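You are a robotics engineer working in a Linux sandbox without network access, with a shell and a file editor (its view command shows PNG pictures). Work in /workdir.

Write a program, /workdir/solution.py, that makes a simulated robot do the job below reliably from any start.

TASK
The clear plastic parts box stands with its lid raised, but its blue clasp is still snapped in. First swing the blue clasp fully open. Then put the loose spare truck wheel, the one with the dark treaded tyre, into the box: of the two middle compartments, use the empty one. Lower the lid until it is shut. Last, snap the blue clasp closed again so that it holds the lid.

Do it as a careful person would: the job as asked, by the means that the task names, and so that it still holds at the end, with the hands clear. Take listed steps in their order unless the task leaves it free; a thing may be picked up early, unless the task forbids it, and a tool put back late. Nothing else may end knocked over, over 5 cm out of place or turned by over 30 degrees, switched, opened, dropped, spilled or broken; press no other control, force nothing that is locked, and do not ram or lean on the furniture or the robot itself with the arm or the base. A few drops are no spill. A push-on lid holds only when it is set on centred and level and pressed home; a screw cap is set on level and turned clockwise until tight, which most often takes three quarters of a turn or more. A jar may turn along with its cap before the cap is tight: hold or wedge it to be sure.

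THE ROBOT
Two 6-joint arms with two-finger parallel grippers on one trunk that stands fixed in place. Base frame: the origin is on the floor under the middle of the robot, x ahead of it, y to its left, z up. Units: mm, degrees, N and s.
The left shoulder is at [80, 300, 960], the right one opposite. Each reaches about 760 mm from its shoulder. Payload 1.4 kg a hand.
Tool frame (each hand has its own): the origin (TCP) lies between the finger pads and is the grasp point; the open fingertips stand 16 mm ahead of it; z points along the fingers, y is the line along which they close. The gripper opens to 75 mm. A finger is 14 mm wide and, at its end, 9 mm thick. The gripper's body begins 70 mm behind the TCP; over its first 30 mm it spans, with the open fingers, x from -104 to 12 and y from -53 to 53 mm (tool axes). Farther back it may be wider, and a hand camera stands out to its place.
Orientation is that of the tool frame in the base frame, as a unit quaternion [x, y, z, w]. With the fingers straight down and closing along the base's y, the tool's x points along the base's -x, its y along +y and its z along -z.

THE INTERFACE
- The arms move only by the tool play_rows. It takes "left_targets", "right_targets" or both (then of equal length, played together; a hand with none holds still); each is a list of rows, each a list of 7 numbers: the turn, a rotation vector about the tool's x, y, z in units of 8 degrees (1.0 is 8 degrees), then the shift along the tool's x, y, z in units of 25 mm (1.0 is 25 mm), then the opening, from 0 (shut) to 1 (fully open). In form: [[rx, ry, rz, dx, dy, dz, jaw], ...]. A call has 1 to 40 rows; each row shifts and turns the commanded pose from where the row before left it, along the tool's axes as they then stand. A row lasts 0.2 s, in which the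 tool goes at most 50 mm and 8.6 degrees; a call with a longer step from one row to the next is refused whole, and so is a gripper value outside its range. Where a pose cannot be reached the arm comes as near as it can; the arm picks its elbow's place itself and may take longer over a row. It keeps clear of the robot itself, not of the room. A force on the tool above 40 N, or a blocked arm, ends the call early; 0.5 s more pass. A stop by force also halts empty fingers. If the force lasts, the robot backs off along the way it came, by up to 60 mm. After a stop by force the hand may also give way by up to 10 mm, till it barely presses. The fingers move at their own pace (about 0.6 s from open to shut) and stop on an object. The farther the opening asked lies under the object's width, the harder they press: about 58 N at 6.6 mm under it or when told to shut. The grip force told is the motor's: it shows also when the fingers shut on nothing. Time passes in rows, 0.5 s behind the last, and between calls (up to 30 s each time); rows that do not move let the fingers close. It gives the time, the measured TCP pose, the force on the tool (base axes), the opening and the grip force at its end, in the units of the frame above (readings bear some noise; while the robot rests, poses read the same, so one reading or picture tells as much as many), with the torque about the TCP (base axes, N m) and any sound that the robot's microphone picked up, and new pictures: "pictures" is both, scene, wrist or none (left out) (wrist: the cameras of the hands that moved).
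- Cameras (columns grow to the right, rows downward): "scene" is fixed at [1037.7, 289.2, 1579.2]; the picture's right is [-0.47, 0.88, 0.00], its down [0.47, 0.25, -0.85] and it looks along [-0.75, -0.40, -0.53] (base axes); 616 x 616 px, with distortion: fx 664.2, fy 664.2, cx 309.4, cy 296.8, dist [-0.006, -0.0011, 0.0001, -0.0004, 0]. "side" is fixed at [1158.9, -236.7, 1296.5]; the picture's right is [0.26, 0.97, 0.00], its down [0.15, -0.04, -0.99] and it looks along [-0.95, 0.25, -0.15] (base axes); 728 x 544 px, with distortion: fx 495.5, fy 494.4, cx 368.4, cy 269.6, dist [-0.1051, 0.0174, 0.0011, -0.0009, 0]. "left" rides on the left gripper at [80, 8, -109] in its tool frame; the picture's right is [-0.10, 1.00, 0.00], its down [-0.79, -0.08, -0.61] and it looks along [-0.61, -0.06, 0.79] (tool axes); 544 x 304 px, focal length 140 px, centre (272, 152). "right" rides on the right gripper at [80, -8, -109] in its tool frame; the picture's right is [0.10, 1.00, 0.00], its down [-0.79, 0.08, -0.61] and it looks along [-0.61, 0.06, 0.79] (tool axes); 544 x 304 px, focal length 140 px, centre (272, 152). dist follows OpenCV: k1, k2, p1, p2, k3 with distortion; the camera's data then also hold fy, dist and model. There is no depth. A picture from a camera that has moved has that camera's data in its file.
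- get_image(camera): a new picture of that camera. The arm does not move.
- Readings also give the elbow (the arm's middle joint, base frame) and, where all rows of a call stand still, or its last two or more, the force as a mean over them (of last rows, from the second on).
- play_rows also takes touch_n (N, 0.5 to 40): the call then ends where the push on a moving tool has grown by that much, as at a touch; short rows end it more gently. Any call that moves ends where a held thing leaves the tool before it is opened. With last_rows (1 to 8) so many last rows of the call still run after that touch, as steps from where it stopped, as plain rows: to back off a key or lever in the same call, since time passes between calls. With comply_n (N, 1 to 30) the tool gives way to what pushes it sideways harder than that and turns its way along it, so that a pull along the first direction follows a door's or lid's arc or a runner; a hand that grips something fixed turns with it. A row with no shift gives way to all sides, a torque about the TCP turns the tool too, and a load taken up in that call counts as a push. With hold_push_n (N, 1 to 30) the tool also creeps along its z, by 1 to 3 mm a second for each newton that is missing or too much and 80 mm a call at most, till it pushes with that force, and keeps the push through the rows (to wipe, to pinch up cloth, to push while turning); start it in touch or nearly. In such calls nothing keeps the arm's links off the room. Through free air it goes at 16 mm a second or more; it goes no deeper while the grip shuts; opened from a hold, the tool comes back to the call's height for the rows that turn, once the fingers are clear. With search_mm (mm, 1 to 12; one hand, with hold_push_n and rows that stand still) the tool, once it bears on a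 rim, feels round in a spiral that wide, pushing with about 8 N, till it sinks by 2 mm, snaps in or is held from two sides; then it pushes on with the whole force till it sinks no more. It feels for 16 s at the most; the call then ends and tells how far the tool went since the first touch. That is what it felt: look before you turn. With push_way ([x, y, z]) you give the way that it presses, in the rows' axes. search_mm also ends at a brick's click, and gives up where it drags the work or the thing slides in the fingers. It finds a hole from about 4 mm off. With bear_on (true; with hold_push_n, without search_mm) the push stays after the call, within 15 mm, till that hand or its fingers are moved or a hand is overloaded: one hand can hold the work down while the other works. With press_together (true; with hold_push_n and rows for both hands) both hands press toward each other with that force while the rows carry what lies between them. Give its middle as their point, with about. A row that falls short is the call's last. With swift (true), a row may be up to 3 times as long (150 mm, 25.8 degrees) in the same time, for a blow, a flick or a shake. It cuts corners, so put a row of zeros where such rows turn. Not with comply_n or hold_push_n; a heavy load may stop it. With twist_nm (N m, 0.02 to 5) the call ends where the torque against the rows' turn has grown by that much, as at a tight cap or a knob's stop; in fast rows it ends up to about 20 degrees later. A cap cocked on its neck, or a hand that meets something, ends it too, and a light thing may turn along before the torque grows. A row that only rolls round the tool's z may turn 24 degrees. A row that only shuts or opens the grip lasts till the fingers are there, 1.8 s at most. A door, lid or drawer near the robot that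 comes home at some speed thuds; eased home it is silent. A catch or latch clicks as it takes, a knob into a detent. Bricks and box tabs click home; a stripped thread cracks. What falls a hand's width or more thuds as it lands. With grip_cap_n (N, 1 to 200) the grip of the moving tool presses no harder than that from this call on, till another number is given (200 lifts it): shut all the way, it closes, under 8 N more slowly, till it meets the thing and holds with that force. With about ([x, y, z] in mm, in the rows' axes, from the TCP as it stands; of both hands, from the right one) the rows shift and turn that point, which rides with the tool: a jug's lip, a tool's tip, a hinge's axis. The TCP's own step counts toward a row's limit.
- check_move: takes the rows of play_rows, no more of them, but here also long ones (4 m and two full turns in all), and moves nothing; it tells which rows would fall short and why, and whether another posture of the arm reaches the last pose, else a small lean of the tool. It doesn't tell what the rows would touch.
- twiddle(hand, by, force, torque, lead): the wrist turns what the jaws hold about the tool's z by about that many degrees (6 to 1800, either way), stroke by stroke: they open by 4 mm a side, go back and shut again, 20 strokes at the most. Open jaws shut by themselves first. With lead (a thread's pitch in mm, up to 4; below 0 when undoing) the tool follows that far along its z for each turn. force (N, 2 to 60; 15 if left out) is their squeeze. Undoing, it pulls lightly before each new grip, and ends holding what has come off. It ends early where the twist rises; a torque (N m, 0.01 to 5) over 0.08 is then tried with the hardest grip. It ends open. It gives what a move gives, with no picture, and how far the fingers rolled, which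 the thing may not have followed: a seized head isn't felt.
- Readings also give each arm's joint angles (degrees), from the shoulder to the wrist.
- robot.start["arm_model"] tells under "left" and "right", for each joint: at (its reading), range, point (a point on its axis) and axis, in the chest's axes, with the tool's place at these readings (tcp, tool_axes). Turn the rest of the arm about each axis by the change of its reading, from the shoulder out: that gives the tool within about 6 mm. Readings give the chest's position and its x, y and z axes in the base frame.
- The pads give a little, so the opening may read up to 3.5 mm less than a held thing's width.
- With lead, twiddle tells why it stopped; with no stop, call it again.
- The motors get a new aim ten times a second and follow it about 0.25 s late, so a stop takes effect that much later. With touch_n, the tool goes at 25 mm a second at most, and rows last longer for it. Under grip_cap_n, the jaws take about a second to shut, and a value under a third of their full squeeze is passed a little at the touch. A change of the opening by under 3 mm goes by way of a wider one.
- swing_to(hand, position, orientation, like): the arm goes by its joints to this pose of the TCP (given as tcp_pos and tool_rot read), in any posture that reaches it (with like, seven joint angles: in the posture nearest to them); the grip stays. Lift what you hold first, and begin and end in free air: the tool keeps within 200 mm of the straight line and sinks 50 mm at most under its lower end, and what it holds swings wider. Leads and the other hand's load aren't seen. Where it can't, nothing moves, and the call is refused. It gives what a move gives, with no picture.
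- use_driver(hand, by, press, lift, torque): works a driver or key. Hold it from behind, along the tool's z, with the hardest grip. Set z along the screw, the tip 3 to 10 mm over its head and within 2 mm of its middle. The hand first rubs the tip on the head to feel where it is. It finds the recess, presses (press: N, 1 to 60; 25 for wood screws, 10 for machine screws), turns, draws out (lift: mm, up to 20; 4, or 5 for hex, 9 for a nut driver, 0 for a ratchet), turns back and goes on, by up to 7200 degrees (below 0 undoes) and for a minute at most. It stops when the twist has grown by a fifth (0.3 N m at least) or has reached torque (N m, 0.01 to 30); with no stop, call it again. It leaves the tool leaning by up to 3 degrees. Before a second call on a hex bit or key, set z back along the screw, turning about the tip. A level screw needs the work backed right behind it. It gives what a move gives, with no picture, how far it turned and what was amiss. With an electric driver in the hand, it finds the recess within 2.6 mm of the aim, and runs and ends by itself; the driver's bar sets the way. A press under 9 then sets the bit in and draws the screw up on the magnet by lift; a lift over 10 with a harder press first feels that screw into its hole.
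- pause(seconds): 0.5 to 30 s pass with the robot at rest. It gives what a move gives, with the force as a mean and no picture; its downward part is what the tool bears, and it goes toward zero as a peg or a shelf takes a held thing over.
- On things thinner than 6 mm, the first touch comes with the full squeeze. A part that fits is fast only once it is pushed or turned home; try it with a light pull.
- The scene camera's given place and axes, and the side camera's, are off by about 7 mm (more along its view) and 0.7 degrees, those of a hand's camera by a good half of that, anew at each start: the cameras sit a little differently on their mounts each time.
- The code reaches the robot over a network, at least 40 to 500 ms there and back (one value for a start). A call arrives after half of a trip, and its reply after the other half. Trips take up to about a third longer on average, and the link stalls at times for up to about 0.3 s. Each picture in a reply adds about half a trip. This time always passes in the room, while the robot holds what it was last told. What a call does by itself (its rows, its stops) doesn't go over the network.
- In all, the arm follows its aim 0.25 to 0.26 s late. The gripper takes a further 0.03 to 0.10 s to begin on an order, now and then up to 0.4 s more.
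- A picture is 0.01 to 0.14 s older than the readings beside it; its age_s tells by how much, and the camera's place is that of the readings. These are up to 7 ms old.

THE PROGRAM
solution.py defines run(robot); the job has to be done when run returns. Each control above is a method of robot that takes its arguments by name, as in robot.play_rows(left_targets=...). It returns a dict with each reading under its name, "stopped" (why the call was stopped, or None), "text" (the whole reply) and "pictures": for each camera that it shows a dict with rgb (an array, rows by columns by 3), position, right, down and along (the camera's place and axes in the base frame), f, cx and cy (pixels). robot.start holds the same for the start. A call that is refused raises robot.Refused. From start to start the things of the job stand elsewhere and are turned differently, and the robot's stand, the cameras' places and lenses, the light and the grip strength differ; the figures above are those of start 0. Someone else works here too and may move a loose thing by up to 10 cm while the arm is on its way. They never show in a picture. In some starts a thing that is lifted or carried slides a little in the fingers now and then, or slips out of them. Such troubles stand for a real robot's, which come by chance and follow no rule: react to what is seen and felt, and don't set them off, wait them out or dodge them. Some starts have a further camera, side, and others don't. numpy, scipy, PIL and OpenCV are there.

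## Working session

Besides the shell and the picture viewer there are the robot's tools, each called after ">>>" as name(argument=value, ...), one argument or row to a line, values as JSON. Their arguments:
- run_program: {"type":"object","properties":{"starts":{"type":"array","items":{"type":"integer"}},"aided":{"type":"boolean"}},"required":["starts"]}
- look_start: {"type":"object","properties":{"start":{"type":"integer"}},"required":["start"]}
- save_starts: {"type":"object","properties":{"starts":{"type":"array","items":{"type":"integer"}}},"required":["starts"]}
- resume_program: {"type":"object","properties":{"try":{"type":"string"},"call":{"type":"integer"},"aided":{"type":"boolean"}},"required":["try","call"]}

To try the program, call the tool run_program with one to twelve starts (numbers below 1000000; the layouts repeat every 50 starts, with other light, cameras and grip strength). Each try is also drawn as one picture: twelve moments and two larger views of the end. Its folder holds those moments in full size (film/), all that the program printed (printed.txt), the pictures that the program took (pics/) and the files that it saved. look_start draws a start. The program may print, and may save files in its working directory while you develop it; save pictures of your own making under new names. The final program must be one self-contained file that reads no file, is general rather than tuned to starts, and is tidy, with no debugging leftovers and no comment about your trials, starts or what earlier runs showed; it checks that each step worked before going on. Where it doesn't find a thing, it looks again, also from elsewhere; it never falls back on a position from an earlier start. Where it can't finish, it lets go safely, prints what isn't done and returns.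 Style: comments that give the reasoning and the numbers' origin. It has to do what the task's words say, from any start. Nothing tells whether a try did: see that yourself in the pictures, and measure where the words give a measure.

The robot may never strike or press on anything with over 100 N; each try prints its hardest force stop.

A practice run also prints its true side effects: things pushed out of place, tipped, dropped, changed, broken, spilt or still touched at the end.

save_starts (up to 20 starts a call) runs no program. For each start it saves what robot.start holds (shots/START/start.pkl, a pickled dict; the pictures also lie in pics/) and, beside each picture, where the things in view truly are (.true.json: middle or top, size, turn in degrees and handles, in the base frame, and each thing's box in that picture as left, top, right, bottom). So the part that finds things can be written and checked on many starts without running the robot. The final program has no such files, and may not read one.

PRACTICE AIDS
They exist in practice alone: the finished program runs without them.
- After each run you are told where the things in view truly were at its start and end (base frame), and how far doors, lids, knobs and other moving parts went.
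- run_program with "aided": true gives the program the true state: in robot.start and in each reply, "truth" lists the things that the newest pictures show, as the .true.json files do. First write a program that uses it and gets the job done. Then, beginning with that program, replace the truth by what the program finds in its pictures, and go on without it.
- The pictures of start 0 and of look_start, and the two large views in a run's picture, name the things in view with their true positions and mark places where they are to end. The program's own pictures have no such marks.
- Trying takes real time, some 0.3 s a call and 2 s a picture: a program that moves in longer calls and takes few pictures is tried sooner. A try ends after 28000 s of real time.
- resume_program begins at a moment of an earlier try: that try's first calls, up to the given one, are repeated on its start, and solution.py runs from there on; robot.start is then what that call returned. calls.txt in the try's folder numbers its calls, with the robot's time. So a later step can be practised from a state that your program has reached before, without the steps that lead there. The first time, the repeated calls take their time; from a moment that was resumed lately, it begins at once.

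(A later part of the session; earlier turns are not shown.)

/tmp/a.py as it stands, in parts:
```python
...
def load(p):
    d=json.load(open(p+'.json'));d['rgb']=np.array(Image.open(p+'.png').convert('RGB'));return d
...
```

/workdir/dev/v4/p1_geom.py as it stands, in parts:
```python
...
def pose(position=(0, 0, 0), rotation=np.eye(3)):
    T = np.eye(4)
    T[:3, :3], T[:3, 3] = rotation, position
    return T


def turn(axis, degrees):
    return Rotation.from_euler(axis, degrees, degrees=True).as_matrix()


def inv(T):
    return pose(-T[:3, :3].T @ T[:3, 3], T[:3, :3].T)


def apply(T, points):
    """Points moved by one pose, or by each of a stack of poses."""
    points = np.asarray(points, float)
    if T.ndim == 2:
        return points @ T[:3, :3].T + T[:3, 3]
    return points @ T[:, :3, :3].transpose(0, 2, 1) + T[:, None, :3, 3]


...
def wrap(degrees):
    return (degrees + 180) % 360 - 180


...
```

```bash
cd /workdir; sed -n 312,335p dev/p7_job.py; cat dev/p4_arm.py
```

```text
        return None

    def find_wheel(self):
        """The wheel's middle, in the box frame, from the fixed cameras or, failing them, from the left hand's."""
        bench = grid(np.arange(330, 850, 6), np.arange(-450, 600, 6), [self.belief.box[2, 3] + WHEEL_HALF])
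        places = apply(inv(self.belief.box), bench)
        finds = [search_wheel(view, inv(self.belief.box) @ view.pose, places) for view in self.fixed_views()]
        for point in ((250, -60, 190), (100, 0, 190)):
            if max(score for _, score in finds) < 0.55:
                self.call(self.left)
                view = self.look(self.left, pose(point, hand_axes(200, 45)))
                finds.append(search_wheel(view, inv(self.belief.box) @ self.left.camera, places))
        place, score = max(finds, key=lambda find: find[1])
        # A wheel that has fallen onto its tread shows little of its face; a closer look then follows.
        if score < (0.3 if self.retrying else 0.5):
            raise Failed('the wheel is not to be seen')
        return place

    def wheel_near(self, arm, view, guess):
        """The wheel's middle as a hand sees it, within the 10 cm and a bit by which it may have been moved."""
        camera, steps = inv(self.belief.box) @ arm.camera, np.arange(-125, 126, 5)
        places = grid(steps + guess[0], steps + guess[1], [WHEEL_HALF])
        places[:, 2] += FLOOR_Z * (abs(places[:, :2]) < (RIM_U, RIM_V)).all(1)
        place, score = search_wheel(view, camera, places)
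# -------------------------------------------------------------------- arms

SIDES = ('left', 'right')
OPEN_JAW = 75.0


def hand_axes(yaw, pitch, roll=0.0):
    """Tool axes with the fingers leaning `pitch` from straight down toward `yaw`."""
    return turn('z', yaw) @ turn('y', 180 - pitch) @ turn('z', roll)


def between(a, b, shift, spin):
    """Poses on the straight way from a to b, at most `shift` mm and `spin` degrees apart."""
    move, rotation = b[:3, 3] - a[:3, 3], step_of(inv(a) @ b)[3:]
    n = int(np.ceil(max(np.linalg.norm(move) / shift, np.linalg.norm(rotation) / spin, 1e-3)))
    return [pose(a[:3, 3] + move * k / n, a[:3, :3] @ motion(np.r_[0, 0, 0, rotation * k / n])[:3, :3])
            for k in range(1, n + 1)]


def slopes(move):
    """How a pose that is the identity at x = 0 moves with each of six inputs."""
    return np.array([step_of(move(x)) for x in 0.01 * np.eye(6)]).T / 0.01


class Chain:
    """An arm's kinematics, to pick poses and ways that its joints can take."""

    def __init__(self, start, side):
        model = start['arm_model'][side]
        chest = pose(start['chest position'], np.array(start['chest axes']).T)
        self.used = [i for i, axis in enumerate(model['axis']) if any(axis)]
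        self.axes = unit(np.array(model['axis'])[self.used] @ chest[:3, :3].T)
        self.points = apply(chest, model['point'])[self.used]
        self.rest = np.array(model['at'])[self.used]
        self.low, self.high = np.array(model['range'])[self.used].T
        self.tool = chest @ pose(model['tcp'], Rotation.from_matrix(np.array(model['tool_axes']).T).as_matrix())
        self.base = self.points[0]
        self.wrist = apply(inv(self.tool), self.points[3])
        self.span = np.linalg.norm(np.diff(self.points[1:4], axis=0), axis=1).sum()

    def forward(self, joints):
        """The tool's pose, and each joint's axis and place."""
        turns = Rotation.from_rotvec(self.axes * (joints - self.rest)[:, None], degrees=True).as_matrix()
        T, axes, points = np.eye(4), [], []
        for R, axis, point in zip(turns, self.axes, self.points):
            axes.append(T[:3, :3] @ axis)
            points.append(apply(T, point))
            T = T @ pose(point - R @ point, R)
        return T @ self.tool, np.array(axes), np.array(points)

    def solve(self, goal):
        """Joints for a pose, and the degrees left to the nearest limit (below 0: out of reach)."""
        joints = self.rest.copy()
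        joints[0] += self.axes[0, 2] * wrap(heading(goal[:3, 3] - self.base) - heading(self.tool[:3, 3] - self.base))
        for _ in range(25):
            T, axes, points = self.forward(joints)
            # A radian counts as 200 mm, the length of the hand.
            miss = np.r_[goal[:3, 3] - T[:3, 3], 200 * np.radians(step_of(goal @ inv(T))[3:])]
            if np.linalg.norm(miss) < 0.1:
                return joints, min((joints - self.low).min(), (self.high - joints).min())
            J = np.vstack([np.cross(axes, T[:3, 3] - points).T, 200 * axes.T])
            change = np.degrees(np.linalg.solve(J.T @ J + 30 * np.eye(6), J.T @ miss))
            joints = joints + change * min(1, 25 / abs(change).max())
        return joints, -np.linalg.norm(miss)

    def too_far(self, tool):
        """A quick test, good to 20 mm: whether the wrist would lie beyond the upper arm's and forearm's span."""
        return np.linalg.norm(apply(tool, self.wrist) - self.points[1]) > self.span + 20

    def outward(self, tool, distance):
        """A pose moved level, straight away from the shoulder."""
        return pose(distance * unit((tool[:3, 3] - self.base) * (1, 1, 0))) @ tool

    def bent(self, tool):
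        """The pose, drawn in if need be. The elbow is straight at 14 degrees, and flops within 12 of that."""
        for _ in range(10):
            if self.solve(tool)[0][2] > 26:
                break
            tool = self.outward(tool, -2)
        return tool


class Belief:
    """The box's pose and the arms' reading errors, kept in a Kalman filter.

    The state is the box's shift and heading in its own frame and, for each arm,
    the offsets of its six joints and a small further motion of the tool.
    """

    JOINTS = {'left': slice(4, 10), 'right': slice(16, 22)}
    TOOLS = {'left': slice(10, 16), 'right': slice(22, 28)}

    def __init__(self):
        self.box = None
        self.offsets = {side: np.zeros(6) for side in SIDES}
        self.rests = {side: np.eye(4) for side in SIDES}
        # The tool is 2 to 6 degrees off but only some mm, so the wrist's joints are off the most.
        arm = [0.7, 0.7, 0.9, 2.0, 2.0, 2.0] + [3.0] * 3 + [0.7] * 3
        self.covariance = np.diag([0.0] * 4 + 2 * arm) ** 2

    def restart(self, box):
        """Begin anew from a fixed camera's find; 7 mm and 0.7 degrees at a metre make some 15 mm."""
        self.box = pose(box[:3, 3], turn('z', heading(box[:3, 0])))
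        self.covariance[:4], self.covariance[:, :4] = 0, 0
        self.covariance[:4, :4] = np.diag([15.0, 15.0, 10.0, 1.5]) ** 2

    @staticmethod
    def slide(shift):
        """The covariance of the box sliding by about `shift` mm, and turning about its far end by as much."""
        return np.diag([shift, shift, 0, shift / 4] + [0] * 24) ** 2

    def doubt(self, shift):
        self.covariance += self.slide(shift)

    def observe(self, arm, view, slides):
        """Fit the box in a hand's picture and learn from it. False if it is not there.

        `slides` are the distances by which the box may have slid, the likeliest first.
        """
        side, tool = arm.side, self.TOOLS[arm.side]
        # Play and sag change with the posture: by some 3 mm and 0.8 degrees where the joints turn by 50.
        change = min(1 + arm.turned_since_look() / 25, 5)
        self.covariance[tool, tool] += np.diag([change] * 3 + [change / 4] * 3) ** 2
        # H turns a change of the state into the box's motion as the tool sees it.
        in_tool = inv(arm.pose) @ self.box
        H = np.zeros((6, 28))
        H[:, :4] = slopes(lambda x: in_tool @ motion(x) @ inv(in_tool))[:, (0, 1, 2, 5)]
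        H[:, self.JOINTS[side]] = -slopes(lambda x: inv(arm.error) @ arm.error_at(arm.joints, x))
        H[:, tool] = -np.eye(6)
        fits, widen = [], 1.3
        for rank, shift in enumerate(slides):
            prior = self.covariance + self.slide(shift)
            if rank:
                # The play in a joint may also have gone over to its other side.
                prior[tool, tool] += np.diag([5.0] * 3 + [1.3] * 3) ** 2
            root = np.linalg.cholesky(H @ prior @ H.T)
            x, left, found, share = view.fit(lambda x: inv(arm.mount) @ motion(x @ root.T) @ in_tool, [widen] * 6, TRAY)
            # Half or more of the rims show, a little less through the shut lid. A wider search must do better.
            if found > 200 and share > (0.5 if rank else 0.4):
                fits.append((found * 0.93 ** rank - 3 * x @ x, prior, root @ x, root @ left @ root.T / widen ** 2))
        if not fits:
            return False
        _, prior, seen, left = max(fits, key=lambda fit: fit[0])
        expected = H @ prior @ H.T
        gain = prior @ H.T @ np.linalg.inv(expected)
        change = gain @ seen
        self.covariance = prior - gain @ (expected - left) @ gain.T
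        self.box = self.box @ pose(change[:3], turn('z', change[3]))
        for name in SIDES:
            self.offsets[name] += change[self.JOINTS[name]]
            self.rests[name] = self.rests[name] @ motion(change[self.TOOLS[name]])
        # What the linear update leaves over goes to this tool, so that the fit holds exactly.
        # It is built anew from its step: rounding errors would else triple with every look.
        self.rests[side] = motion(step_of(self.rests[side] @ inv(arm.pose) @ self.box @ inv(motion(seen) @ in_tool)))
        return True


class Arm:
    """One arm. Goals are true poses in the base frame; the belief turns them into readings."""

    def __init__(self, robot, side, belief):
        self.robot, self.side, self.belief = robot, side, belief
        self.sign = 1 if side == 'left' else -1
        self.chain = Chain(robot.start, side)
        self.heard = ''
        self.take(robot.start)
        self.aim, self.jaw, self.joints_at_look = self.read.copy(), OPEN_JAW, self.joints
        # The camera sits some 4 mm off its given place in the tool; the empty fingers' outline shows by how much.
        view = View(robot.start['pictures'][side], outline_lines)
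        self.given_mount = inv(self.read) @ view.pose
        x, _, _, share = view.fit(lambda x: inv(self.given_mount) @ motion(x), (4, 3, 4, 0.3, 0.3, 0.3),
                                  finger_wires(side, self.opening))
        self.mount = inv(motion(x * (share > 0.5))) @ self.given_mount

    def take(self, reply):
        side = self.side
        self.read = pose(reply[side + '_tcp_pos'], Rotation.from_quat(reply[side + '_tool_rot']).as_matrix())
        self.opening = reply[side + '_gripper_width']
        self.joints = np.array(reply[side + '_joint angles'])[self.chain.used]
        self.heard += str(reply.get('heard') or '')

    def error_at(self, joints, change=0):
        """The motion from the tool's read pose to its true one."""
        true = self.chain.forward(joints + self.belief.offsets[self.side] + change)[0]
        return inv(self.chain.forward(joints)[0]) @ true @ self.belief.rests[self.side]

    @property
    def error(self):
        return self.error_at(self.joints)

    @property
    def pose(self):
        return self.read @ self.error

    @property
    def camera(self):
        return self.pose @ self.mount

    def solve(self, goal):
        """The joints' readings at a goal, and the degrees left to the nearest limit."""
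        joints, margin = self.chain.solve(goal @ inv(self.belief.rests[self.side]))
        return joints - self.belief.offsets[self.side], margin

    def play(self, aims, jaw=None, **options):
        """Send the aim along these poses."""
        self.jaw = self.jaw if jaw is None else jaw
        aims = [self.chain.bent(aim) for aim in aims]
        for first in range(0, len(aims), 40):
            rows = []
            for before, aim in zip([self.aim] + aims[first:], aims[first:first + 40]):
                step = step_of(inv(before) @ aim)
                rows.append([*(step[3:] / 8).tolist(), *(step[:3] / 25).tolist(), self.jaw / OPEN_JAW])
            try:
                reply = self.robot.play_rows(**{self.side + '_targets': rows}, **options)
            except self.robot.Refused as refusal:
                raise Failed(f'a move was refused ({refusal})') from refusal
            self.take(reply)
            remarks = [reply[key] for key in reply if key.startswith(self.side + ' hand')]
            if reply['stopped'] or remarks:
                # After a stop, or a row that fell short, the robot's aim is where the tool is.
                self.aim = self.read.copy()
                raise Failed(f'the {self.side} arm stopped ({reply["stopped"] or remarks[0]})')
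            self.aim = aim

    def steer(self, readings, speed, jaw):
        aims = [self.aim]
        for reading in readings:
            aims += between(aims[-1], reading, speed, min(7.0, speed / 1.5))
        self.play(aims[1:], jaw)

    def reading_at(self, goal):
        return goal @ inv(self.error_at(self.solve(goal)[0]))

    def follow(self, goals, speed=25.0, jaw=None):
        """Straight from goal to goal, `speed` mm a row."""
        self.steer([self.reading_at(goal) for goal in goals], speed, jaw)

    def travel(self, goal, jaw=None):
        """Through free air by the joints, so that no limit is met on the way."""
        start, end = self.chain.solve(self.aim)[0], self.solve(goal)[0]
        n = int(abs(end - start).max() / 3.5) + 2
        eased = (1 - np.cos(np.linspace(0, np.pi, n + 1)[1:])) / 2
        self.steer([self.chain.forward(start + (end - start) * s)[0] for s in eased], 40.0, jaw)

    def grip(self, jaw, force=200, rows=4):
        self.play([self.aim] * rows, jaw, grip_cap_n=force)

    def nudge(self, shift, speed=8.0):
        """Shift the aim, keeping whatever lead it has over the soft joints."""
        self.play(between(self.aim, pose(shift) @ self.aim, speed, 7.0))

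    def settle(self, goal, tolerance=1.0, tries=5, speed=8.0):
        """Work off the few mm by which friction leaves the tool short of a goal."""
        for _ in range(tries):
            miss = goal[:3, 3] - self.pose[:3, 3]
            if np.linalg.norm(miss) < tolerance:
                break
            self.nudge(miss * min(0.9, 8 / np.linalg.norm(miss)), speed)

    def turned_since_look(self):
        before, self.joints_at_look = self.joints_at_look, self.joints
        return np.linalg.norm(self.joints - before)

    def view(self):
        view = View(self.robot.get_image(camera=self.side)['pictures'][self.side])
        # The arm creeps by up to a mm after its last reading; the picture tells where it is now.
        self.read = view.pose @ inv(self.given_mount)
        return view
```

```bash
cd /workdir; cat dev/p2_view.py dev/p3_fing.py dev/p5_find.py; cat dev/hook2.py dev/hook6.py
```

```text
# ------------------------------------------------------------------ vision

def balanced(rgb):
    """A picture freed of its camera's colour cast and brightness.

    The brightest 30% of it are mostly the neutral bench. Red that is cut off at
    255 would make that look bluish, so it is raised to the highest of the three.
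    """
    rgb = rgb.astype(np.float32)
    grey, cut_off = rgb.mean(2), rgb >= 250
    whole = ~cut_off.any(2)
    rgb /= np.median(rgb[whole & (grey >= np.percentile(grey[whole], 70))], 0).clip(1)
    rgb[..., 0] = np.where(cut_off[..., 0], rgb.max(2), rgb[..., 0])
    # All thresholds in levels are meant for a bench at 215, as the usual camera shows it.
    return rgb * np.float32(215 / max(np.percentile(rgb.mean(2), 90), 0.1))


def rim_lines(rgb):
    """An image in which the box's rims are bright lines, and where they can be.

    The rims are bluish and all behind them is warm or grey, so blue minus red
    shows them evenly, whether lit, glinting or overexposed. They are never
    dark, as the fingertips are.
    """
    grey = cv2.GaussianBlur(rgb.mean(2), (0, 0), 0.7)
    return cv2.GaussianBlur(rgb[..., 2] - rgb[..., 0], (0, 0), 0.6), grey > 0.33 * np.percentile(grey, 90)


def outline_lines(rgb):
    """An image in which the outlines of dark things are bright lines, scaled like the rims."""
    grey = cv2.GaussianBlur(rgb.mean(2), (0, 0), 0.6)
    grey *= 200 / np.percentile(grey, 90)
    dark = cv2.erode(grey, np.ones((5, 5))) < 90
    return np.hypot(*np.gradient(grey)) * dark / 5, dark


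def profiles(image, pixels, normals, across, half):
    """An image's values along the normal through each pixel, averaged over `half` pixels to either side."""
    spots = (pixels[:, None, None] + normals[:, None, None] * across[:, None, None]
             + (normals[:, ::-1] * (1, -1))[:, None, None] * np.arange(-half, half + 1)[:, None])
    return map_coordinates(image, [spots[..., 1], spots[..., 0]], order=1, mode='nearest').mean(2)


class View:
    """One picture with its camera, and the search for known edges in it."""

    DIRECTIONS = 12

    def __init__(self, picture, lines=rim_lines):
        self.rgb = balanced(picture['rgb'])
        self.height, self.width = self.rgb.shape[:2]
        axes = np.array([picture['right'], picture['down'], picture['along']]).T
        self.pose = pose(picture['position'], Rotation.from_matrix(axes).as_matrix())
        self.f = np.array([picture['f'], picture.get('fy', picture['f'])])
        self.centre = np.array([picture['cx'], picture['cy']])
        self.dist = np.array(picture.get('dist', np.zeros(5)), float)
        self.lines, self.valid = lines(self.rgb)
        self._ridges = {}

    def project(self, points):
        """Pixels of points given in the camera's frame; far outside if behind it."""
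        depth = points[..., 2:]
        xy = np.where(depth > 10, points[..., :2] / np.maximum(depth, 10), 1e3)
        if self.dist.any():
            k1, k2, p1, p2, k3 = self.dist
            x, y = xy[..., 0], xy[..., 1]
            r = np.minimum(x * x + y * y, 1.5)
            g = 1 + r * (k1 + r * (k2 + r * k3))
            xy = np.stack([x * g + 2 * p1 * x * y + p2 * (r + 2 * x * x),
                           y * g + p1 * (r + 2 * y * y) + 2 * p2 * x * y], -1)
        return xy * self.f + self.centre

    def ray(self, pixel):
        """The unit ray through a pixel, in the camera's frame."""
        ray = np.r_[(np.asarray(pixel, float) - self.centre) / self.f, 1.0]
        for _ in range(5):
            ray[:2] += (pixel - self.project(ray * 100)) / self.f
        return unit(ray)

    def inside(self, pixels, margin=3):
        return ((pixels >= margin) & (pixels < (self.width - margin, self.height - margin))).all(-1)

    def sample(self, image, points):
        """An image's values at points given in the camera's frame; 0 outside it."""
        pixels = self.project(points)
        return map_coordinates(image, [pixels[..., 1], pixels[..., 0]], order=1)

    def tints(self):
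        """Log ratios of green and blue to red, and brightness, with the bright, neutral bench as 0, 0, 1."""
        rgb = cv2.GaussianBlur(self.rgb, (0, 0), 0.7)
        grey = rgb.mean(2)
        # The added 8 levels keep the grain of near-black pixels from passing for colour.
        ratios = np.log((rgb[..., 1:] + 8) / (rgb[..., :1] + 8))
        ratios -= np.median(ratios[grey > np.median(grey)], 0)
        return ratios[..., 0], ratios[..., 1], grey / np.percentile(grey, 90)

    def ridges(self, blur):
        """Per line direction: how much each pixel looks like a rim (0 to 255)."""
        if not self._ridges:
            along, maps = np.arange(-4, 4.1, 0.5), []
            for angle in np.arange(self.DIRECTIONS) * np.pi / self.DIRECTIONS:
                t = np.array([np.cos(angle), np.sin(angle)])
                lines = []
                for side in (0, -3, 3):
                    xy = 8 + along[:, None] * t + side * np.array([-t[1], t[0]])
                    tent = np.maximum(0, 1 - abs(np.arange(17) - xy[:, :, None]))
                    kernel = np.float32(tent[:, 1].T @ tent[:, 0] / len(along))
                    lines.append(cv2.filter2D(self.lines, -1, kernel))
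                # Rims stand 4 to 20 levels above both sides; the grain is about 1.
                maps.append(np.uint8(255 * self.valid * ramp(lines[0] - np.maximum(*lines[1:]), 0.7, 4.2)))
            self._ridges[0] = np.array(maps)
        if blur not in self._ridges:
            blurred = (cv2.GaussianBlur(np.float32(m), (0, 0), blur) for m in self._ridges[0])
            self._ridges[blur] = np.array([cv2.convertScaleAbs(m, alpha=blur) for m in blurred])
        return self._ridges[blur]

    def trace(self, T, wires):
        """Where the wires lie in the picture: pixels, and pixel stretches."""
        pixels = self.project(apply(T, wires.points))
        return pixels, self.project(apply(T, wires.points + 0.1 * wires.stretches)) * 10 - pixels * 10

    def support(self, T, wires, blur=0):
        """Pixels of rim found along the wires at pose(s) T, and pixels of wire not hidden."""
        pixels, stretches = self.trace(T, wires)
        length = np.minimum(np.linalg.norm(stretches, axis=-1), 14) * self.inside(pixels)
        way = np.arctan2(stretches[..., 1], stretches[..., 0]) * self.DIRECTIONS / np.pi
        x, y = (np.rint(pixels[..., i].clip(0, n - 1)).astype(int)
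                for i, n in enumerate((self.width, self.height)))
        found = self.ridges(blur)[np.rint(way).astype(int) % self.DIRECTIONS, y, x]
        return (found * length).sum(-1) / 255, (length * self.valid[y, x]).sum(-1)

    def worth(self, T, wires, blur):
        """The support for pose(s) T beyond that of chance lines, which cover up to 15% of any wire."""
        found, length = self.support(T, wires, blur)
        return found - 0.15 * length

    def rim_points(self, T, wires, reach):
        """The nearest rim across each wire point: indices, pixels, normals and weights."""
        pixels, stretches = self.trace(T, wires)
        index = np.flatnonzero(self.inside(pixels, 5))
        pixels, stretches = pixels[index], stretches[index]
        normal = unit(stretches)[:, ::-1] * (-1, 1)
        across = np.arange(-reach - 2.5, reach + 2.6, 0.5)
        profile = profiles(self.lines, pixels, normal, across, 3)
        left, middle, right, across = profile[:, :-10], profile[:, 5:-5], profile[:, 10:], across[5:-5]
        bump, clear = middle - (left + right) / 2, middle - np.maximum(left, right)
        best = np.argmax(np.minimum(bump, 4 + 0.3 * bump) * (clear > 0.5) * np.exp(-0.5 * (across / reach) ** 2), 1)
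        rows, k = np.arange(len(index)), best.clip(1, len(across) - 2)
        a, b, c = (bump[rows, k + d] for d in (-1, 0, 1))
        offset = across[k] + 0.5 * np.clip(0.5 * (a - c) / np.minimum(a - 2 * b + c, -1e-3), -1, 1)
        good = (clear[rows, k] > 1.5) & (k == best)
        weight = np.sqrt(np.minimum(np.linalg.norm(stretches, axis=1), 7) / 7)
        return index[good], (pixels + normal * offset[:, None])[good], normal[good], weight[good]

    def polish(self, place, spread, start, wires, reaches):
        """Least squares on the rims. place(x) is the box in the camera; x has the prior 0 +- spread."""
        x, covariance = start.copy(), np.diag(spread ** 2)
        nudges = np.vstack([np.zeros(6), 0.01 * np.eye(6)])
        for reach in reaches:
            index, pixels, normal, weight = self.rim_points(place(x), wires, reach)
            for _ in range(3):
                misses = ((self.project(apply(place(x + nudges), wires.points[index])) - pixels) * normal).sum(-1)
                slope = (misses[1:] - misses[0]).T / 0.01
                # Rim points are good to 0.4 px; far ones are other lines and count little.
                w = (weight / 0.4) ** 2 / (1 + (misses[0] / (0.22 * reach)) ** 2)
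                covariance = np.linalg.inv(slope.T * w @ slope + np.diag(spread ** -2.0))
                x -= covariance @ (slope.T * w @ misses[0] + x / spread ** 2)
        return x, covariance

    def fit(self, place, spread, wires):
        """The best x for place(x): a coarse-to-fine search over the prior, then a polish."""
        spread = np.asarray(spread, float)
        coarse = Wires(wires.edges, 24.0)

        def worth(x, wires, blur):
            return self.worth(place(x), wires, blur) - 4 * ((x / spread) ** 2).sum(-1)

        xs = rng.normal(size=(5000, 6)) * spread
        for blur, keep, shake in ((4, 60, 0.3), (2.5, 30, 0.15), (1.5, 6, 0)):
            xs = xs[np.argsort(-batched(lambda x: worth(x, coarse, blur), xs))[:keep]]
            if shake:
                xs = np.vstack([xs, np.repeat(xs, 40, 0) + rng.normal(size=(40 * keep, 6)) * spread * shake])
        fits = [self.polish(place, spread, x, wires, (5, 4, 3, 2, 2)) for x in [np.zeros(6), *xs]]
        x, covariance = max(fits, key=lambda fit: worth(fit[0], wires, 0))
        found, length = self.support(place(x), wires)
        return x, covariance, found, found / max(length, 1)


# The outline of the left hand's fingers as its camera sees them, as chains of
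# tool-frame points with the jaws shut (triangulated from pictures at several
# openings). The right hand is its mirror image.
FINGER_OUTLINES = {
    -1: [[(6.9, -2.7, 13.4), (3.9, -9.3, -8.0), (7.8, -23.9, -54.4), (6.8, -24.9, -62.0), (-16.6, -19.4, -65.6)],
         [(-3.5, 0.9, 14.8), (-55.2, -2.8, -40.1)]],
    +1: [[(7.1, 3.1, 13.4), (6.1, 8.2, -10.9), (10.8, 20.6, -52.7), (5.6, 24.5, -59.2)],
         [(-4.8, -0.1, 14.5), (-44.3, 2.3, -29.8)], [(7.4, -29.9, -64.2), (5.3, 4.1, -62.7)]]}


def finger_wires(side, opening):
    mirror = (1, 1 if side == 'left' else -1, 1)
    edges = []
    for sign, chains in FINGER_OUTLINES.items():
        for chain in chains:
            chain = (np.array(chain) + (0, sign * opening / 2, 0)) * mirror
            edges += list(zip(chain[:-1], chain[1:]))
    return Wires(edges, 4.0)


def search_box(view):
    """The box's pose in the camera and the share of its rims that show, with no guess to start from.

    Each teal patch may be the clasp. Behind it the box is tried at all headings
    and at all bench heights that the arms could work on.
    """
    green, blue, _ = view.tints()
    # The clasp's log ratios are 0.3 to 0.8 in green and 0.5 to 1.1 in blue; pure blue things have less green.
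    teal = (green > 0.25) & (blue > 0.38) & (green > 0.4 * blue + 0.04)
    count, _, stats, centres = cv2.connectedComponentsWithStats(np.uint8(teal))
    coarse, tries = Wires(tray_edges(), 24.0), []
    for patch in range(1, count):
        ray = view.pose[:3, :3] @ view.ray(centres[patch])
        for height in np.arange(780, 1000, 12):
            distance = (height - view.pose[2, 3]) / min(ray[2], -0.01)
            place = view.pose[:3, 3] + ray * distance
            # The clasp shows 100 to 700 square mm, and lies within the arms' reach.
            area = stats[patch, cv2.CC_STAT_AREA] * (distance / view.f[0]) ** 2
            if distance > 0 and 40 < area < 1500 and 200 < place[0] < 800 and abs(place[1]) < 600:
                turns = motion([(*place, 0, 0, yaw) for yaw in np.arange(0, 360, 2.0)])
                tries.append(inv(view.pose) @ turns @ pose(-PIVOT - (6, 0, 10)))
    if not tries:
        return np.eye(4), 0.0
    tries = np.vstack(tries)
    best = tries[np.argmax(batched(lambda poses: view.worth(poses, coarse, 2.5), tries))]
    x, _, found, share = view.fit(lambda x: best @ motion(x), (6, 6, 8, 1, 1, 1.5), TRAY)
    return best @ motion(x), share * (found > 200)


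def lid_angle(sights, low, blur):
    """The lid's angle from pairs of a view and the box in it, and the pixels of edge that speak for it."""
    angles = np.arange(low, LID_STOP, 0.5)
    lids = np.array([lid_pose(angle) @ inv(lid_pose(0)) for angle in angles])
    found, length = np.sum([view.support(box @ lids, Wires(lid_edges(0)), blur) for view, box in sights], 0)
    # Chance lines cover up to a tenth of any wire.
    best = np.argmax(found - 0.1 * length)
    return angles[best], found[best] - 0.1 * length[best]


def clasp_angle(view, box, expected):
    """The angle at which the clasp's outline best fits the bluish pixels, and how well (up to 1)."""
    zoom, size = 4, 200
    corner = view.project(apply(box, PIVOT + (10, 0, 8))) - size / zoom / 2
    bluish = np.float32(ramp(view.tints()[1], 0.05, 0.35))
    seen = cv2.warpAffine(bluish, np.c_[np.eye(2), -corner] * zoom, (size, size))
    angles = np.arange(0, CLASP_OPEN + 1, 2)
    outlines = np.zeros((len(angles), size, size), np.float32)
    for angle, outline in zip(angles, outlines):
        for us, zs in CLASP_PARTS:
            corners = apply(box @ clasp_pose(angle), grid(us, (-CLASP_WIDTH / 2, CLASP_WIDTH / 2), zs))
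            pixels = np.int32(np.rint((view.project(corners) - corner) * zoom))
            cv2.fillConvexPoly(outline, cv2.convexHull(pixels), 1)
    swept = cv2.dilate(outlines.max(0), np.ones((5 * zoom + 1, 5 * zoom + 1)))

    def edges(image):
        # Only edges near the clasp's way count, since blue things may lie behind it.
        return (image - cv2.GaussianBlur(image, (0, 0), 3 * zoom)) * swept

    # The box's fit is good to half a pixel, so the outline may shift by that much.
    scores = np.array([cv2.matchTemplate(edges(seen), edges(cv2.GaussianBlur(outline, (0, 0), zoom))[2:-2, 2:-2],
                                         cv2.TM_CCORR_NORMED).max() for outline in outlines])
    # A clear picture favours the true angle by 0.25 or more; only a doubtful one yields to what is expected.
    best = np.argmax(scores + 0.12 * (abs(angles - expected) <= 10))
    return angles[best], scores[best]


def clutter(view, box, middle):
    """How much small, dark detail a compartment's floor shows; glints and shadows are broad or bright."""
    points = middle + grid(np.arange(-34, 35), np.arange(-31, 32), [4])
    floor = view.sample(view.tints()[2], apply(box, points)).reshape(69, 63)
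    dents = cv2.morphologyEx(floor, cv2.MORPH_BLACKHAT, np.ones((15, 15))) / np.maximum(floor.mean(), 0.1)
    return np.percentile(cv2.morphologyEx(dents, cv2.MORPH_OPEN, np.ones((3, 3))), 98)


def search_wheel(view, camera, places):
    """At which of the `places` the wheel's middle is, if it lies flat, and a score up to 1.

    `camera` is the camera's pose in the frame of the places. The wheel shows
    a grey-blue face on a dark tread, with the bright bench all round it.
    """
    green, blue, grey = view.tints()
    face = ramp(blue, 0.08, 0.2) * ramp(blue, 0.85, 0.65) * ramp(green, 0.42, 0.3) * ramp(grey, 0.12, 0.22)
    solid = np.maximum(ramp(blue, 0.12, 0.26), ramp(grey, 0.65, 0.35))
    angles = np.radians(np.arange(7.5, 360, 15))
    # The outline is the upper shoulder on the far side and the lower one on the near side.
    heights = -np.sign(np.cos(angles))[:, None] * (0, 0, WHEEL_HALF - 2)

    def rate(places, band):
        toward = camera[:3, 3] - places
        ring = circle(np.arctan2(toward[:, 1], toward[:, 0])[:, None] + angles)

        def mean(image, points):
            return view.sample(image, apply(inv(camera), places[:, None] + points)).mean(1)

        top = mean(face, ring * np.resize((8, 16, 22), 24)[:, None] + (0, 0, WHEEL_HALF))
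        inner = mean(solid, ring * (WHEEL_RADIUS - band) + heights)
        outer = mean(1 - solid, ring * (WHEEL_RADIUS + band) + heights)
        return top * inner * outer, inner + outer + 0.3 * top

    best = places[np.argmax(batched(lambda some: rate(some, 8)[0], places))]
    near = best + grid(np.arange(-9, 10), np.arange(-9, 10), [0])
    best = near[np.argmax(sum(rate(near, band)[1] for band in (1.5, 3, 5)))]
    return best, rate(best[None], 6)[0][0]


def fit_wheel(sights, guess, spread):
    """The wheel's pose, and the share of its outline that shows, from pairs of a view and the guess's frame in it.

    The outline's size gives the distance to 2 mm, whatever the arm's error.
    Red is the colour in which both tread and face are darkest against the bench.
    """
    reds = [cv2.GaussianBlur(view.rgb[..., 0], (0, 0), 0.7) for view, _ in sights]
    reds = [red / np.percentile(red, 90) for red in reds]
    normals = circle(np.radians(np.arange(0, 360, 7.5)))[:, :2]
    x, spread = np.zeros(6), np.array(spread, float)

    def outlines(x):
        hulls = [view.project(apply(frame @ guess @ motion(x), TYRE)) for view, frame in sights]
        return np.array([pixels[np.argmax(pixels @ normals.T, 0)] for pixels in hulls])

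    def misses(x):
        return ((outlines(x) - edge) * normals).sum(-1)[found]

    for reach in (7, 4, 2.5, 2):
        across = np.arange(-reach - 2, reach + 2.1, 0.25)
        profile = np.array([profiles(red, outline, normals, across, 2) for red, outline in zip(reds, outlines(x))])
        # An edge rises within 2 px, from dark to bright. The black fingers hide the outline.
        inside, outside = profile[..., :-16], profile[..., 16:]
        rise = (profile[..., 12:-4] - profile[..., 4:-12]) * (inside < 0.7 * outside) * (outside > 0.35)
        best = rise.argmax(-1)
        found = (rise.max(-1) > 0.08) & (best > 0) & (best < rise.shape[-1] - 1)
        edge = outlines(x) + normals * across[8:-8][best, None]
        x = least_squares(lambda x: np.r_[misses(x) / 0.7, x / spread], x, loss='soft_l1', x_scale=spread).x
    return guess @ motion(x), (abs(misses(x)) < 1).sum() / found.size


def fit_fallen_wheel(sights, place):
    """The pose of a wheel near a place in the box frame, where it may lie on other things or lean any way.

    One outline leaves open whether it leans toward the camera or away; several do not.
    """
    steps = np.arange(-60, 61, 4)
    places = grid(place[0] + steps, place[1] + steps, [25])
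    # Its middle is where the cameras' rays to it come closest.
    weights, pull = 0.01 * np.eye(3), 0.01 * np.array([*place[:2], 25])
    for view, box in sights:
        seen, score = search_wheel(view, inv(box), places)
        ray = unit(seen - inv(box)[:3, 3])
        across = score ** 2 * (np.eye(3) - np.outer(ray, ray))
        weights, pull = weights + across, pull + across @ seen
    middle = np.linalg.solve(weights, pull)
    # It may lie flat, lean on a wall, or stand on its tread.
    ways = circle(np.radians(np.arange(0, 360, 30)))
    tilts = [np.zeros(3), *35 * ways[::2], *90 * ways[:6]]
    fits = [fit_wheel(sights, motion([*middle, *tilt]), (10, 10, 10, 20, 20, 0.1)) for tilt in tilts]

    def worth(fit):
        # A wrong tilt may fit nearly as well, but it then reaches down through the bench.
        wheel, share = fit
        return share + 0.05 * min(apply(wheel, TYRE)[:, 2].min() + 1, 0) + 0.05 * abs(wheel[2, 2])

    wheel, share = max(fits, key=worth)
    # Either face may be up; the upper one is to be the wheel's +z.
    return wheel @ pose(rotation=turn('x', 180 * (wheel[2, 2] < 0))), share




# ---- dev hook
import pickle, traceback
np.set_printoptions(precision=1, suppress=True, linewidth=200)
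LOG=[];_F=open('dbg.txt','w');TR={};REC=[None]
def say(*a): print(*a,file=_F,flush=True)
class Rec:
    def __init__(s,robot):
        s._r=robot;s.start=robot.start;s.Refused=robot.Refused;LOG.append(dict(robot.start,call='start',n=0));s.n=0;REC[0]=s;s.note(robot.start)
    def note(s,r):
        for x in r.get('truth',[]): TR[x['name']]=x
    def __getattr__(s,name):
        f=getattr(s._r,name)
        def g(**k):
            r=f(**k);s.n+=1;LOG.append(dict(r,call=name,args=k,n=s.n));s.note(r)
            ex={a:b for a,b in r.items() if not any(a.endswith(e) for e in('tcp_pos','tool_rot','contact_force','ft_torque','gripper_width','gripper_force','joint angles','elbow','mean force','z of')) and a not in('text','pictures','truth','time_s','chest position','chest axes','taken') and b}
            if ex: say('   !call',s.n,ex)
            return r
        return g
def state():
    if not TR: return ''
    g=lambda n,k:TR.get(n,{}).get(k);b=TR['clear parts box'];B=pose([*b['centre'][:2],860],turn('z',b['yaw']-90))
    w=g('spare truck wheel','centre')
    return '| c %s l %s box %s %s w %s'%(g('parts box clasp','now'),g('parts box lid','now'),b['centre'][:2],b['yaw'],w and apply(inv(B),w))
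def short(x):
    if isinstance(x,Arm): return x.side[0].upper()
    if isinstance(x,(View,dict)): return '.'
    if isinstance(x,np.ndarray): return '.' if x.ndim>1 else str(x)
    if isinstance(x,(tuple,list)): return '('+' '.join(short(y) for y in x)+')'
    if isinstance(x,(float,np.floating)): return '%.3g'%x
    return str(x)
def trace(owner,name,extra=None):
    f=owner[name] if isinstance(owner,dict) else getattr(owner,name)
    def g(*a,**k):
        try: r=f(*a,**k)
        except Exception as e: say(REC[0].n,name,'RAISED',repr(e)[:150]);raise
        say(REC[0].n,name,short([x for x in a if not isinstance(x,Job)]),'->',short(r),extra(*a) if extra else '')
        return r
    if isinstance(owner,dict): owner[name]=g
    else: setattr(owner,name,g)
FITS=[];_fit=View.fit
def fit2(v,*a):
    r=_fit(v,*a);FITS.append(r);return r
View.fit=fit2
_obs=Belief.observe
def obs2(b,arm,view,slides):
    FITS.clear();p0=(inv(b.box)@arm.pose)[:3,3];ok=_obs(b,arm,view,slides);p=(inv(b.box)@arm.pose)[:3,3]
    LOG[-1]['belief']=(b.box.copy(),arm.camera)
    say(REC[0].n,'obs',arm.side[0],int(ok),'/'.join('%d:%.2f'%f[2:] for f in FITS),'n%.1f'%np.linalg.norm(FITS[0][0]),'d',p-p0,'at',p.round(),state());return ok
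Belief.observe=obs2
_fw=fit_wheel
def fit_wheel(*a):
    r=_fw(*a);len(a[0])>1 or say(REC[0].n,'fit_wheel d',step_of(inv(a[1])@r[0])[:5],'%.2f'%r[1]);return r
for n in ('recover','retrieve','plan_carry','find_wheel','wheel_near','swing_clasp','push_clasp','carry','open_clasp','stow_wheel','lower_lid','snap_clasp','find_box'): trace(Job,n)
trace(Arm,'grip',lambda a,*r:'w %.1f'%a.opening)
for n in ('lid_angle','clasp_angle','search_box','search_wheel'): trace(globals(),n)
_ff=fit_fallen_wheel
def fit_fallen_wheel(sights,place):
    r=_ff(sights,place);t=TR.get('spare truck wheel',{})
    LOG[-1]['fallen']=([(v.rgb.astype(np.uint8),v.f,v.centre,v.dist,b) for v,b in sights],place,dict(TR))
    say(REC[0].n,'FALLEN',r[0][:3,3],'axis',(r[0][:3,2]*100).round(),'tilt %.0f share %.2f'%(np.degrees(np.arccos(r[0][2,2])),r[1]),'true tilt',t.get('tilt'),state());return r
_pr=Job.plan_retrieval
def pr(j,w):
    a,T,X=_pr(j,w);say('   pick',a.side,'z',(T[:3,2]*100).round(),'y',(T[:3,1]*100).round(),'at',apply(T,GRASP),'gap %.1f'%closing_clearance([T],FALLEN_JAW,j.lid)[0],'laid tilt %.0f'%np.degrees(np.arccos(abs((X@inv(T)@w)[2,2]))));return a,T,X
Job.plan_retrieval=pr
_run=run
def run(robot):
    try: _run(Rec(robot))
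    except Exception: say(traceback.format_exc());print('CRASH',traceback.format_exc()[-300:])
    finally: pickle.dump(LOG,open('log.pkl','wb'))

# ---- dev: blind parts of the program to try its second looks (aided=false; mode from the wheel's fixed list order)
_run6=run
def run(robot):
    robot.start['pictures'].pop('side',None)
    mode=int(abs(robot.start['left_tcp_pos'][0])*10)%4;print('MODE',mode)
    g=globals()
    if mode==0:
        sb=g['search_box'];g['search_box']=lambda v:(np.eye(4),0.0) if v.dist.any() else sb(v)
    if mode in(1,3):
        sw=g['search_wheel'];g['search_wheel']=lambda v,c,p:(p[0],0.0) if v.dist.any() else sw(v,c,p)
    if mode in(2,3):
        el=Job.ease_lid_down
        def el2(j,t): el(j,t);j.right.heard=''
        Job.ease_lid_down=el2
    if mode in(1,2):
        ob=Belief.observe;lk=Job.look;left=[0];n=[0]
        def ob2(b,arm,view,slides):
            if len(slides)==3 and left[0]>0: left[0]-=1;say('  (blind)');return False
            return ob(b,arm,view,slides)
        def lk2(j,*a): n[0]+=1;left[0]=1+(n[0]+mode)%2;return lk(j,*a)
        Belief.observe=ob2;Job.look=lk2
    cl=g['clutter']
    def cl2(*a): r=cl(*a);say('  clutter',a[2][1],'%.2f'%r);return r
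    g['clutter']=cl2
    _run6(robot)
```

```bash
cd /workdir; cat dev/lib.py; ls shots | wc -l; ls shots | head -80 | tr '\n' ' '; python3 - <<'E'
import json,glob
f=sorted(glob.glob('shots/0/**/*.true.json',recursive=True));print(f)
print(json.dumps(json.load(open(f[0])))[:1800])
E
```

```text
for f in ['p1_geom','p2_view','p3_fing','p5_find','p4_arm','p6_plan','p7_job','dbg']: exec(open(f'/workdir/dev/{f}.py').read())

import time
170
0 1 10 11 12 13 14 15 16 17 18 19 2 20 21 22 23 24 25 26 27 28 29 3 30 31 32 33 34 35 36 37 38 39 4 40 41 42 43 44 45 46 47 48 49 5 500000 500051 500102 500153 500204 500255 500306 500357 500408 500459 500510 500561 500612 500663 500714 500765 500816 500867 500918 500969 6 600020 600021 600022 600023 600024 600025 600026 600027 600028 600029 600030 600031 600032 ['shots/0/pics/000_left.true.json', 'shots/0/pics/000_right.true.json', 'shots/0/pics/000_scene.true.json', 'shots/0/pics/000_side.true.json']
{"time_s": 0.0, "things": [{"name": "parts box clasp", "centre": [357.0, -38.0, 891.0], "moves": "turns", "axis": [-0.85, -0.53, 0.0], "pivot": [360.0, -43.0, 882.0], "now": 0.0, "shut_open": [0.0, 70.0]}, {"name": "spare truck wheel", "centre": [474.0, 175.0, 874.0], "size": [61.0, 61.0, 27.0], "yaw": -32.0, "tilt": 0, "foot_top_z": [860.0, 887.0], "box": [155, 165, 195, 199]}, {"name": "middle right compartment", "top": [442.0, -165.0, 863.0], "size": [80.0, 86.0], "yaw": -148.0}, {"name": "parts box lid", "centre": [550.0, -253.0, 1042.0], "handles": [[543.0, -242.0, 1188.0]], "moves": "turns", "axis": [0.85, 0.53, 0.0], "pivot": [556.0, -263.0, 897.0], "now": 85.0, "shut_open": [0.0, 105.0], "box": [0, 238, 35, 279]}, {"name": "washer", "centre": [389.0, -119.0, 865.0], "size": [24.0, 24.0, 3.0], "yaw": -147.0, "tilt": 0, "foot_top_z":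 [864.0, 867.0]}, {"name": "washer", "centre": [391.0, -84.0, 865.0], "size": [24.0, 24.0, 3.0], "yaw": -147.0, "tilt": 0, "foot_top_z": [864.0, 867.0]}, {"name": "clear parts box", "centre": [480.0, -141.0, 878.0], "size": [180.0, 285.0, 36.0], "yaw": -148.0, "tilt": 0, "foot_top_z": [860.0, 896.0], "box": [0, 144, 99, 244]}, {"name": "washer", "centre": [394.0, -50.0, 865.0], "size": [24.0, 24.0, 3.0], "yaw": -147.0, "tilt": 0, "foot_top_z": [864.0, 867.0]}, {"name": "ball bearing", "centre": [512.0, -133.0, 867.0], "size": [22.0, 22.0, 7.0], "yaw": -147.0, "tilt": 0, "foot_top_z": [864.0, 871.0], "box": [11, 197, 35, 207]}, {"name": "blue spare wheel hub", "centre": [566.0, -223.0, 873.0], "size": [33.0, 33.0, 18.0], "yaw": -127.0, "tilt": 0, "foot_top_z": [864.0, 882.0], "box": [0, 212, 25, 228]}, {"name": "nut", "centre": [458.0, -63.0, 868.0], "size": [19.0, 16.0, 8.0], "yaw": -97.0, "tilt": 0, "foot_top_z": [864.0, 872.0], "box"
```

```bash
cd /workdir; ls runs | tail -5; ls runs/032* | head; d=$(ls -d runs/032*/*600022* 2>/dev/null | head -1); echo $d; ls runs/*600022* -d
```

```text
032_start600023
032_start600026
032_start600029
032_start600032
032_start600034
runs/032_start600020:
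calls.txt
dbg.txt
film
film.png
log.pkl
pics
printed.txt
solution.py


runs/032_start600022
```

```bash
cd /workdir; cat dev/dbg.py; cat > /tmp/w.py <<'E'
exec(open('/workdir/dev/lib.py').read())
import json,glob,pickle
np.set_printoptions(precision=0,suppress=True,linewidth=200)
rows=[]
for s in range(50):
    th={}
    for f in glob.glob(f'/workdir/shots/{s}/pics/*.true.json'):
        for x in json.load(open(f))['things']: th[x['name']]=x
    b=th['clear parts box'];z=b['foot_top_z'][0];B=pose([*b['centre'][:2],z],turn('z',b['yaw']-90))
    w=th['spare truck wheel']['centre']
    rows.append([*b['centre'][:2],z,wrap(b['yaw']-90),*w[:2],*apply(inv(B),w)[:2]])
rows=np.array(rows);print(rows.min(0));print(rows.max(0));np.save('/tmp/rows.npy',rows)
print(rows[:,-2:].T)
E
python3 /tmp/w.py; grep -n "" runs/032_start600022/dbg.txt | sed -n 20,70p | cut -c1-230
```

```text
import pickle,json,glob
np.set_printoptions(precision=1, suppress=True, linewidth=170)
def draw(view,T,edges,sc=2,col=(0,0,255),im=None):
    if im is None: im=cv2.resize(np.uint8(view.rgb[:,:,::-1]),None,fx=sc,fy=sc,interpolation=cv2.INTER_CUBIC)
    w=Wires(edges,8)
    for p in view.project(apply(T,w.points)):
        if view.inside(p,0): cv2.circle(im,tuple(np.rint((p+.5)*sc-.5).astype(int).tolist()),1,col,-1)
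    return im
def sheet(ims,cols,path):
    H=max(i.shape[0] for i in ims);Wd=max(i.shape[1] for i in ims)
    ims=[cv2.copyMakeBorder(i,0,H-i.shape[0],0,Wd-i.shape[1],0) for i in ims]
    while len(ims)%cols: ims.append(ims[0]*0)
    cv2.imwrite(path,np.vstack([np.hstack(ims[r:r+cols]) for r in range(0,len(ims),cols)]))
def true_things(i):
    T={}
    for f in glob.glob(f'/workdir/shots/{i}/pics/*.true.json'):
        for t in json.load(open(f))['things']: T.setdefault(t['name'],t)
    return T
def true_box(i):
    b=true_things(i%50)['clear parts box']
    return pose([*b['centre'][:2],860],turn('z',b['yaw']-90))
def read_pose(r,h): return pose(r[h+'_tcp_pos'],Rotation.from_quat(r[h+'_tool_rot']).as_matrix())
[ 480. -237.  860.  122.  413.   46.  130. -274.]
[583.  88. 860. 122. 694. 414. 350. -76.]
[[ 271.  192.  222.  236.  329.  301.  145.  253.  279.  166.  294.  153.  225.  234.  330.  169.  216.  152.  290.  224.  261.  209.  237.  240.  248.  264.  274.  196.  332.  228.  209.  315.
   257.  267.  289.  195.  323.  333.  263.  309.  350.  130.  263.  227.  236.  227.  241.  219.  315.  187.]
 [-162. -178. -193. -255. -169. -153. -253. -239. -107. -211. -249. -206. -143. -274. -163. -174. -118. -227. -110. -225. -107. -103.  -98.  -98.  -76. -209. -135. -265. -140. -146. -165. -200.
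  -219. -193. -116. -174. -136. -188. -226. -183. -142. -219. -208. -165.  -97.  -82. -149. -158. -226. -251.]]
20:43 open_clasp () -> None 
21:43 lid_angle (((. .) (. .)) 60 1) -> (85.5 193) 
22:  clutter 44.4 0.06
23:  clutter 44.4 0.04
24:  clutter -44.4 0.38
25:  clutter -44.4 0.19
26:47 obs l 1 576:0.72/576:0.72/576:0.72 n2.1 d [-0.4 -4.6  5.4] at [254. -62. 196.] | c 70.0 l 84.4 box [578.0, -55.0] -148.0 w [234.9 -99.6  14. ]
27:47 search_wheel (. . .) -> ([ 236.  -100.1   13.5] 0.32) 
28:49 obs l 1 713:0.80/712:0.80/712:0.80 n1.5 d [ 0.6  3.1 -3.5] at [102.   5. 190.] | c 70.0 l 84.4 box [578.0, -55.0] -148.0 w [234.9 -99.6  14. ]
29:49 search_wheel (. . .) -> ([-91.3 -33.   13.5] 0.113) 
30:49 find_wheel RAISED Failed('the wheel is not to be seen')
31:49 stow_wheel RAISED Failed('the wheel is not to be seen')
32:50 grip (L 75) -> None w 74.9
33:52 search_box (.) -> (. 0.856) 
34:52 find_box () -> None 
35:52 lid_angle (((. .)) 60 1) -> (84.5 187) 
36:55 obs l 1 517:0.69/517:0.69/517:0.69 n1.4 d [15.5  5.5  9.9] at [269. -51. 203.] | c 70.0 l 84.4 box [578.0, -55.0] -148.0 w [234.9 -99.6  14. ]
37:57 obs l 1 561:0.72/562:0.72/563:0.73 n0.6 d [0.8 0.8 0.2] at [256. -56. 191.] | c 70.0 l 84.4 box [578.0, -55.0] -148.0 w [234.9 -99.6  14. ]
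38:57 search_wheel (. . .) -> ([237.6 -98.2  13.5] 0.338) 
39:59 obs l 1 713:0.82/713:0.82/713:0.82 n1.2 d [-0.4  0.9 -3.4] at [102.   1. 193.] | c 70.0 l 84.4 box [578.0, -55.0] -148.0 w [234.9 -99.6  14. ]
40:59 search_wheel (. . .) -> ([-468.9   18.2   13.5] 0.206) 
41:59 find_wheel () -> [237.6 -98.2  13.5] 
42:61 search_box (.) -> (. 0.862) 
43:61 find_box () -> None 
44:63 obs l 1 522:0.71/522:0.71/522:0.71 n1.2 d [15.4  4.5  7.9] at [204.  58. 123.] | c 70.0 l 84.4 box [578.0, -55.0] -148.0 w [234.9 -99.6  14. ]
45:65 obs l 1 598:0.76/596:0.75/596:0.75 n0.3 d [-0.2  0.5 -0. ] at [188.  53. 115.] | c 70.0 l 84.4 box [578.0, -55.0] -148.0 w [234.9 -99.6  14. ]
46:67 obs l 1 952:0.81/965:0.82 n0.7 d [ 0.2 -0.9  0.8] at [238. -94. 118.] | c 70.0 l 84.4 box [578.0, -55.0] -148.0 w [234.9 -99.6  14. ]
47:67 search_wheel (. . .) -> ([243.6 -92.2  25. ] 0.869) 
48:67 FALLEN [235.5 -99.8  14.6] axis [  2.  -5. 100.] tilt 3 share 0.99 true tilt 0 | c 70.0 l 84.4 box [578.0, -55.0] -148.0 w [234.9 -99.6  14. ]
49:67 plan_carry ([235.5 -99.8  14.6]) -> (L 45 -134 -145 [-7.5 41.9 36. ]) 
50:67 recover ([237.6 -98.2  13.5]) -> [235.5 -99.8  14.6] 
51:67 plan_carry ([235.5 -99.8  14.6]) -> (L 45 -134 -145 [-7.5 41.9 36. ]) 
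52:69 obs l 1 868:0.75/868:0.75 n0.9 d [3.7 0.  1.9] at [245. -93.  89.] | c 70.0 l 84.4 box [578.0, -55.0] -148.0 w [234.9 -99.6  14. ]
53:69 search_wheel (. . .) -> ([237.5 -99.8  13.5] 0.989) 
54:69 fit_wheel d [0.1 1.3 1.4 1.3 0.2] 1.00
55:69 wheel_near (L . [235.5 -99.8  14.6]) -> [237.6 -98.5  14.9] 
56:71 obs l 1 740:0.66/737:0.66 n0.9 d [ 0.8  0.4 -0.6] at [244. -93.  69.] | c 70.0 l 84.4 box [578.0, -55.0] -148.0 w [234.9 -99.6  14. ]
57:71 search_wheel (. . .) -> ([237.6 -97.5  13.5] 0.989) 
58:71 fit_wheel d [-0.6 -0.6  0.2  1.1  0.1] 0.92
59:71 wheel_near (L . [237.6 -98.5  14.9]) -> [237.  -98.1  13.7] 
60:77 grip (L 0 35 6) -> None w 59.7
61:80 obs l 1 956:0.86/956:0.86/956:0.86 n4.9 d [-10.6  -1.9  18.7] at [-10.  43.  97.] | c 70.0 l 84.4 box [578.0, -55.0] -148.0 w [-16.1  38.4  88. ]
62:80 fit_wheel d [ 3.8  0.  -1.2  0.   1.7] 0.79
63:90 grip (L 67) -> None w 66.2
64:92 carry (L [237.  -98.1  13.7] -134 45 -145 [-7.5 41.9 36. ]) -> None 
65:93 obs l 0 182:0.14/415:0.32 n2.9 d [0. 0. 0.] at [ 4. 49. 79.] | c 70.0 l 83.1 box [568.0, -52.0] -149.0 w [ 2.6 39.3 33. ]
66:93 search_wheel (. . .) -> ([-140.5  -17.1   17. ] 0.521) 
67:93 fit_wheel d [ 2.5  2.2  1.7 -0.6 -3.8] 0.60
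68:93 wheel_near (L . [-7.5 41.9 36. ]) -> [-138.   -14.9   18.7] 
69:93 plan_carry ([-138.   -14.9   18.7]) -> None 
70:95 search_box (.) -> (. 0.778) 
```

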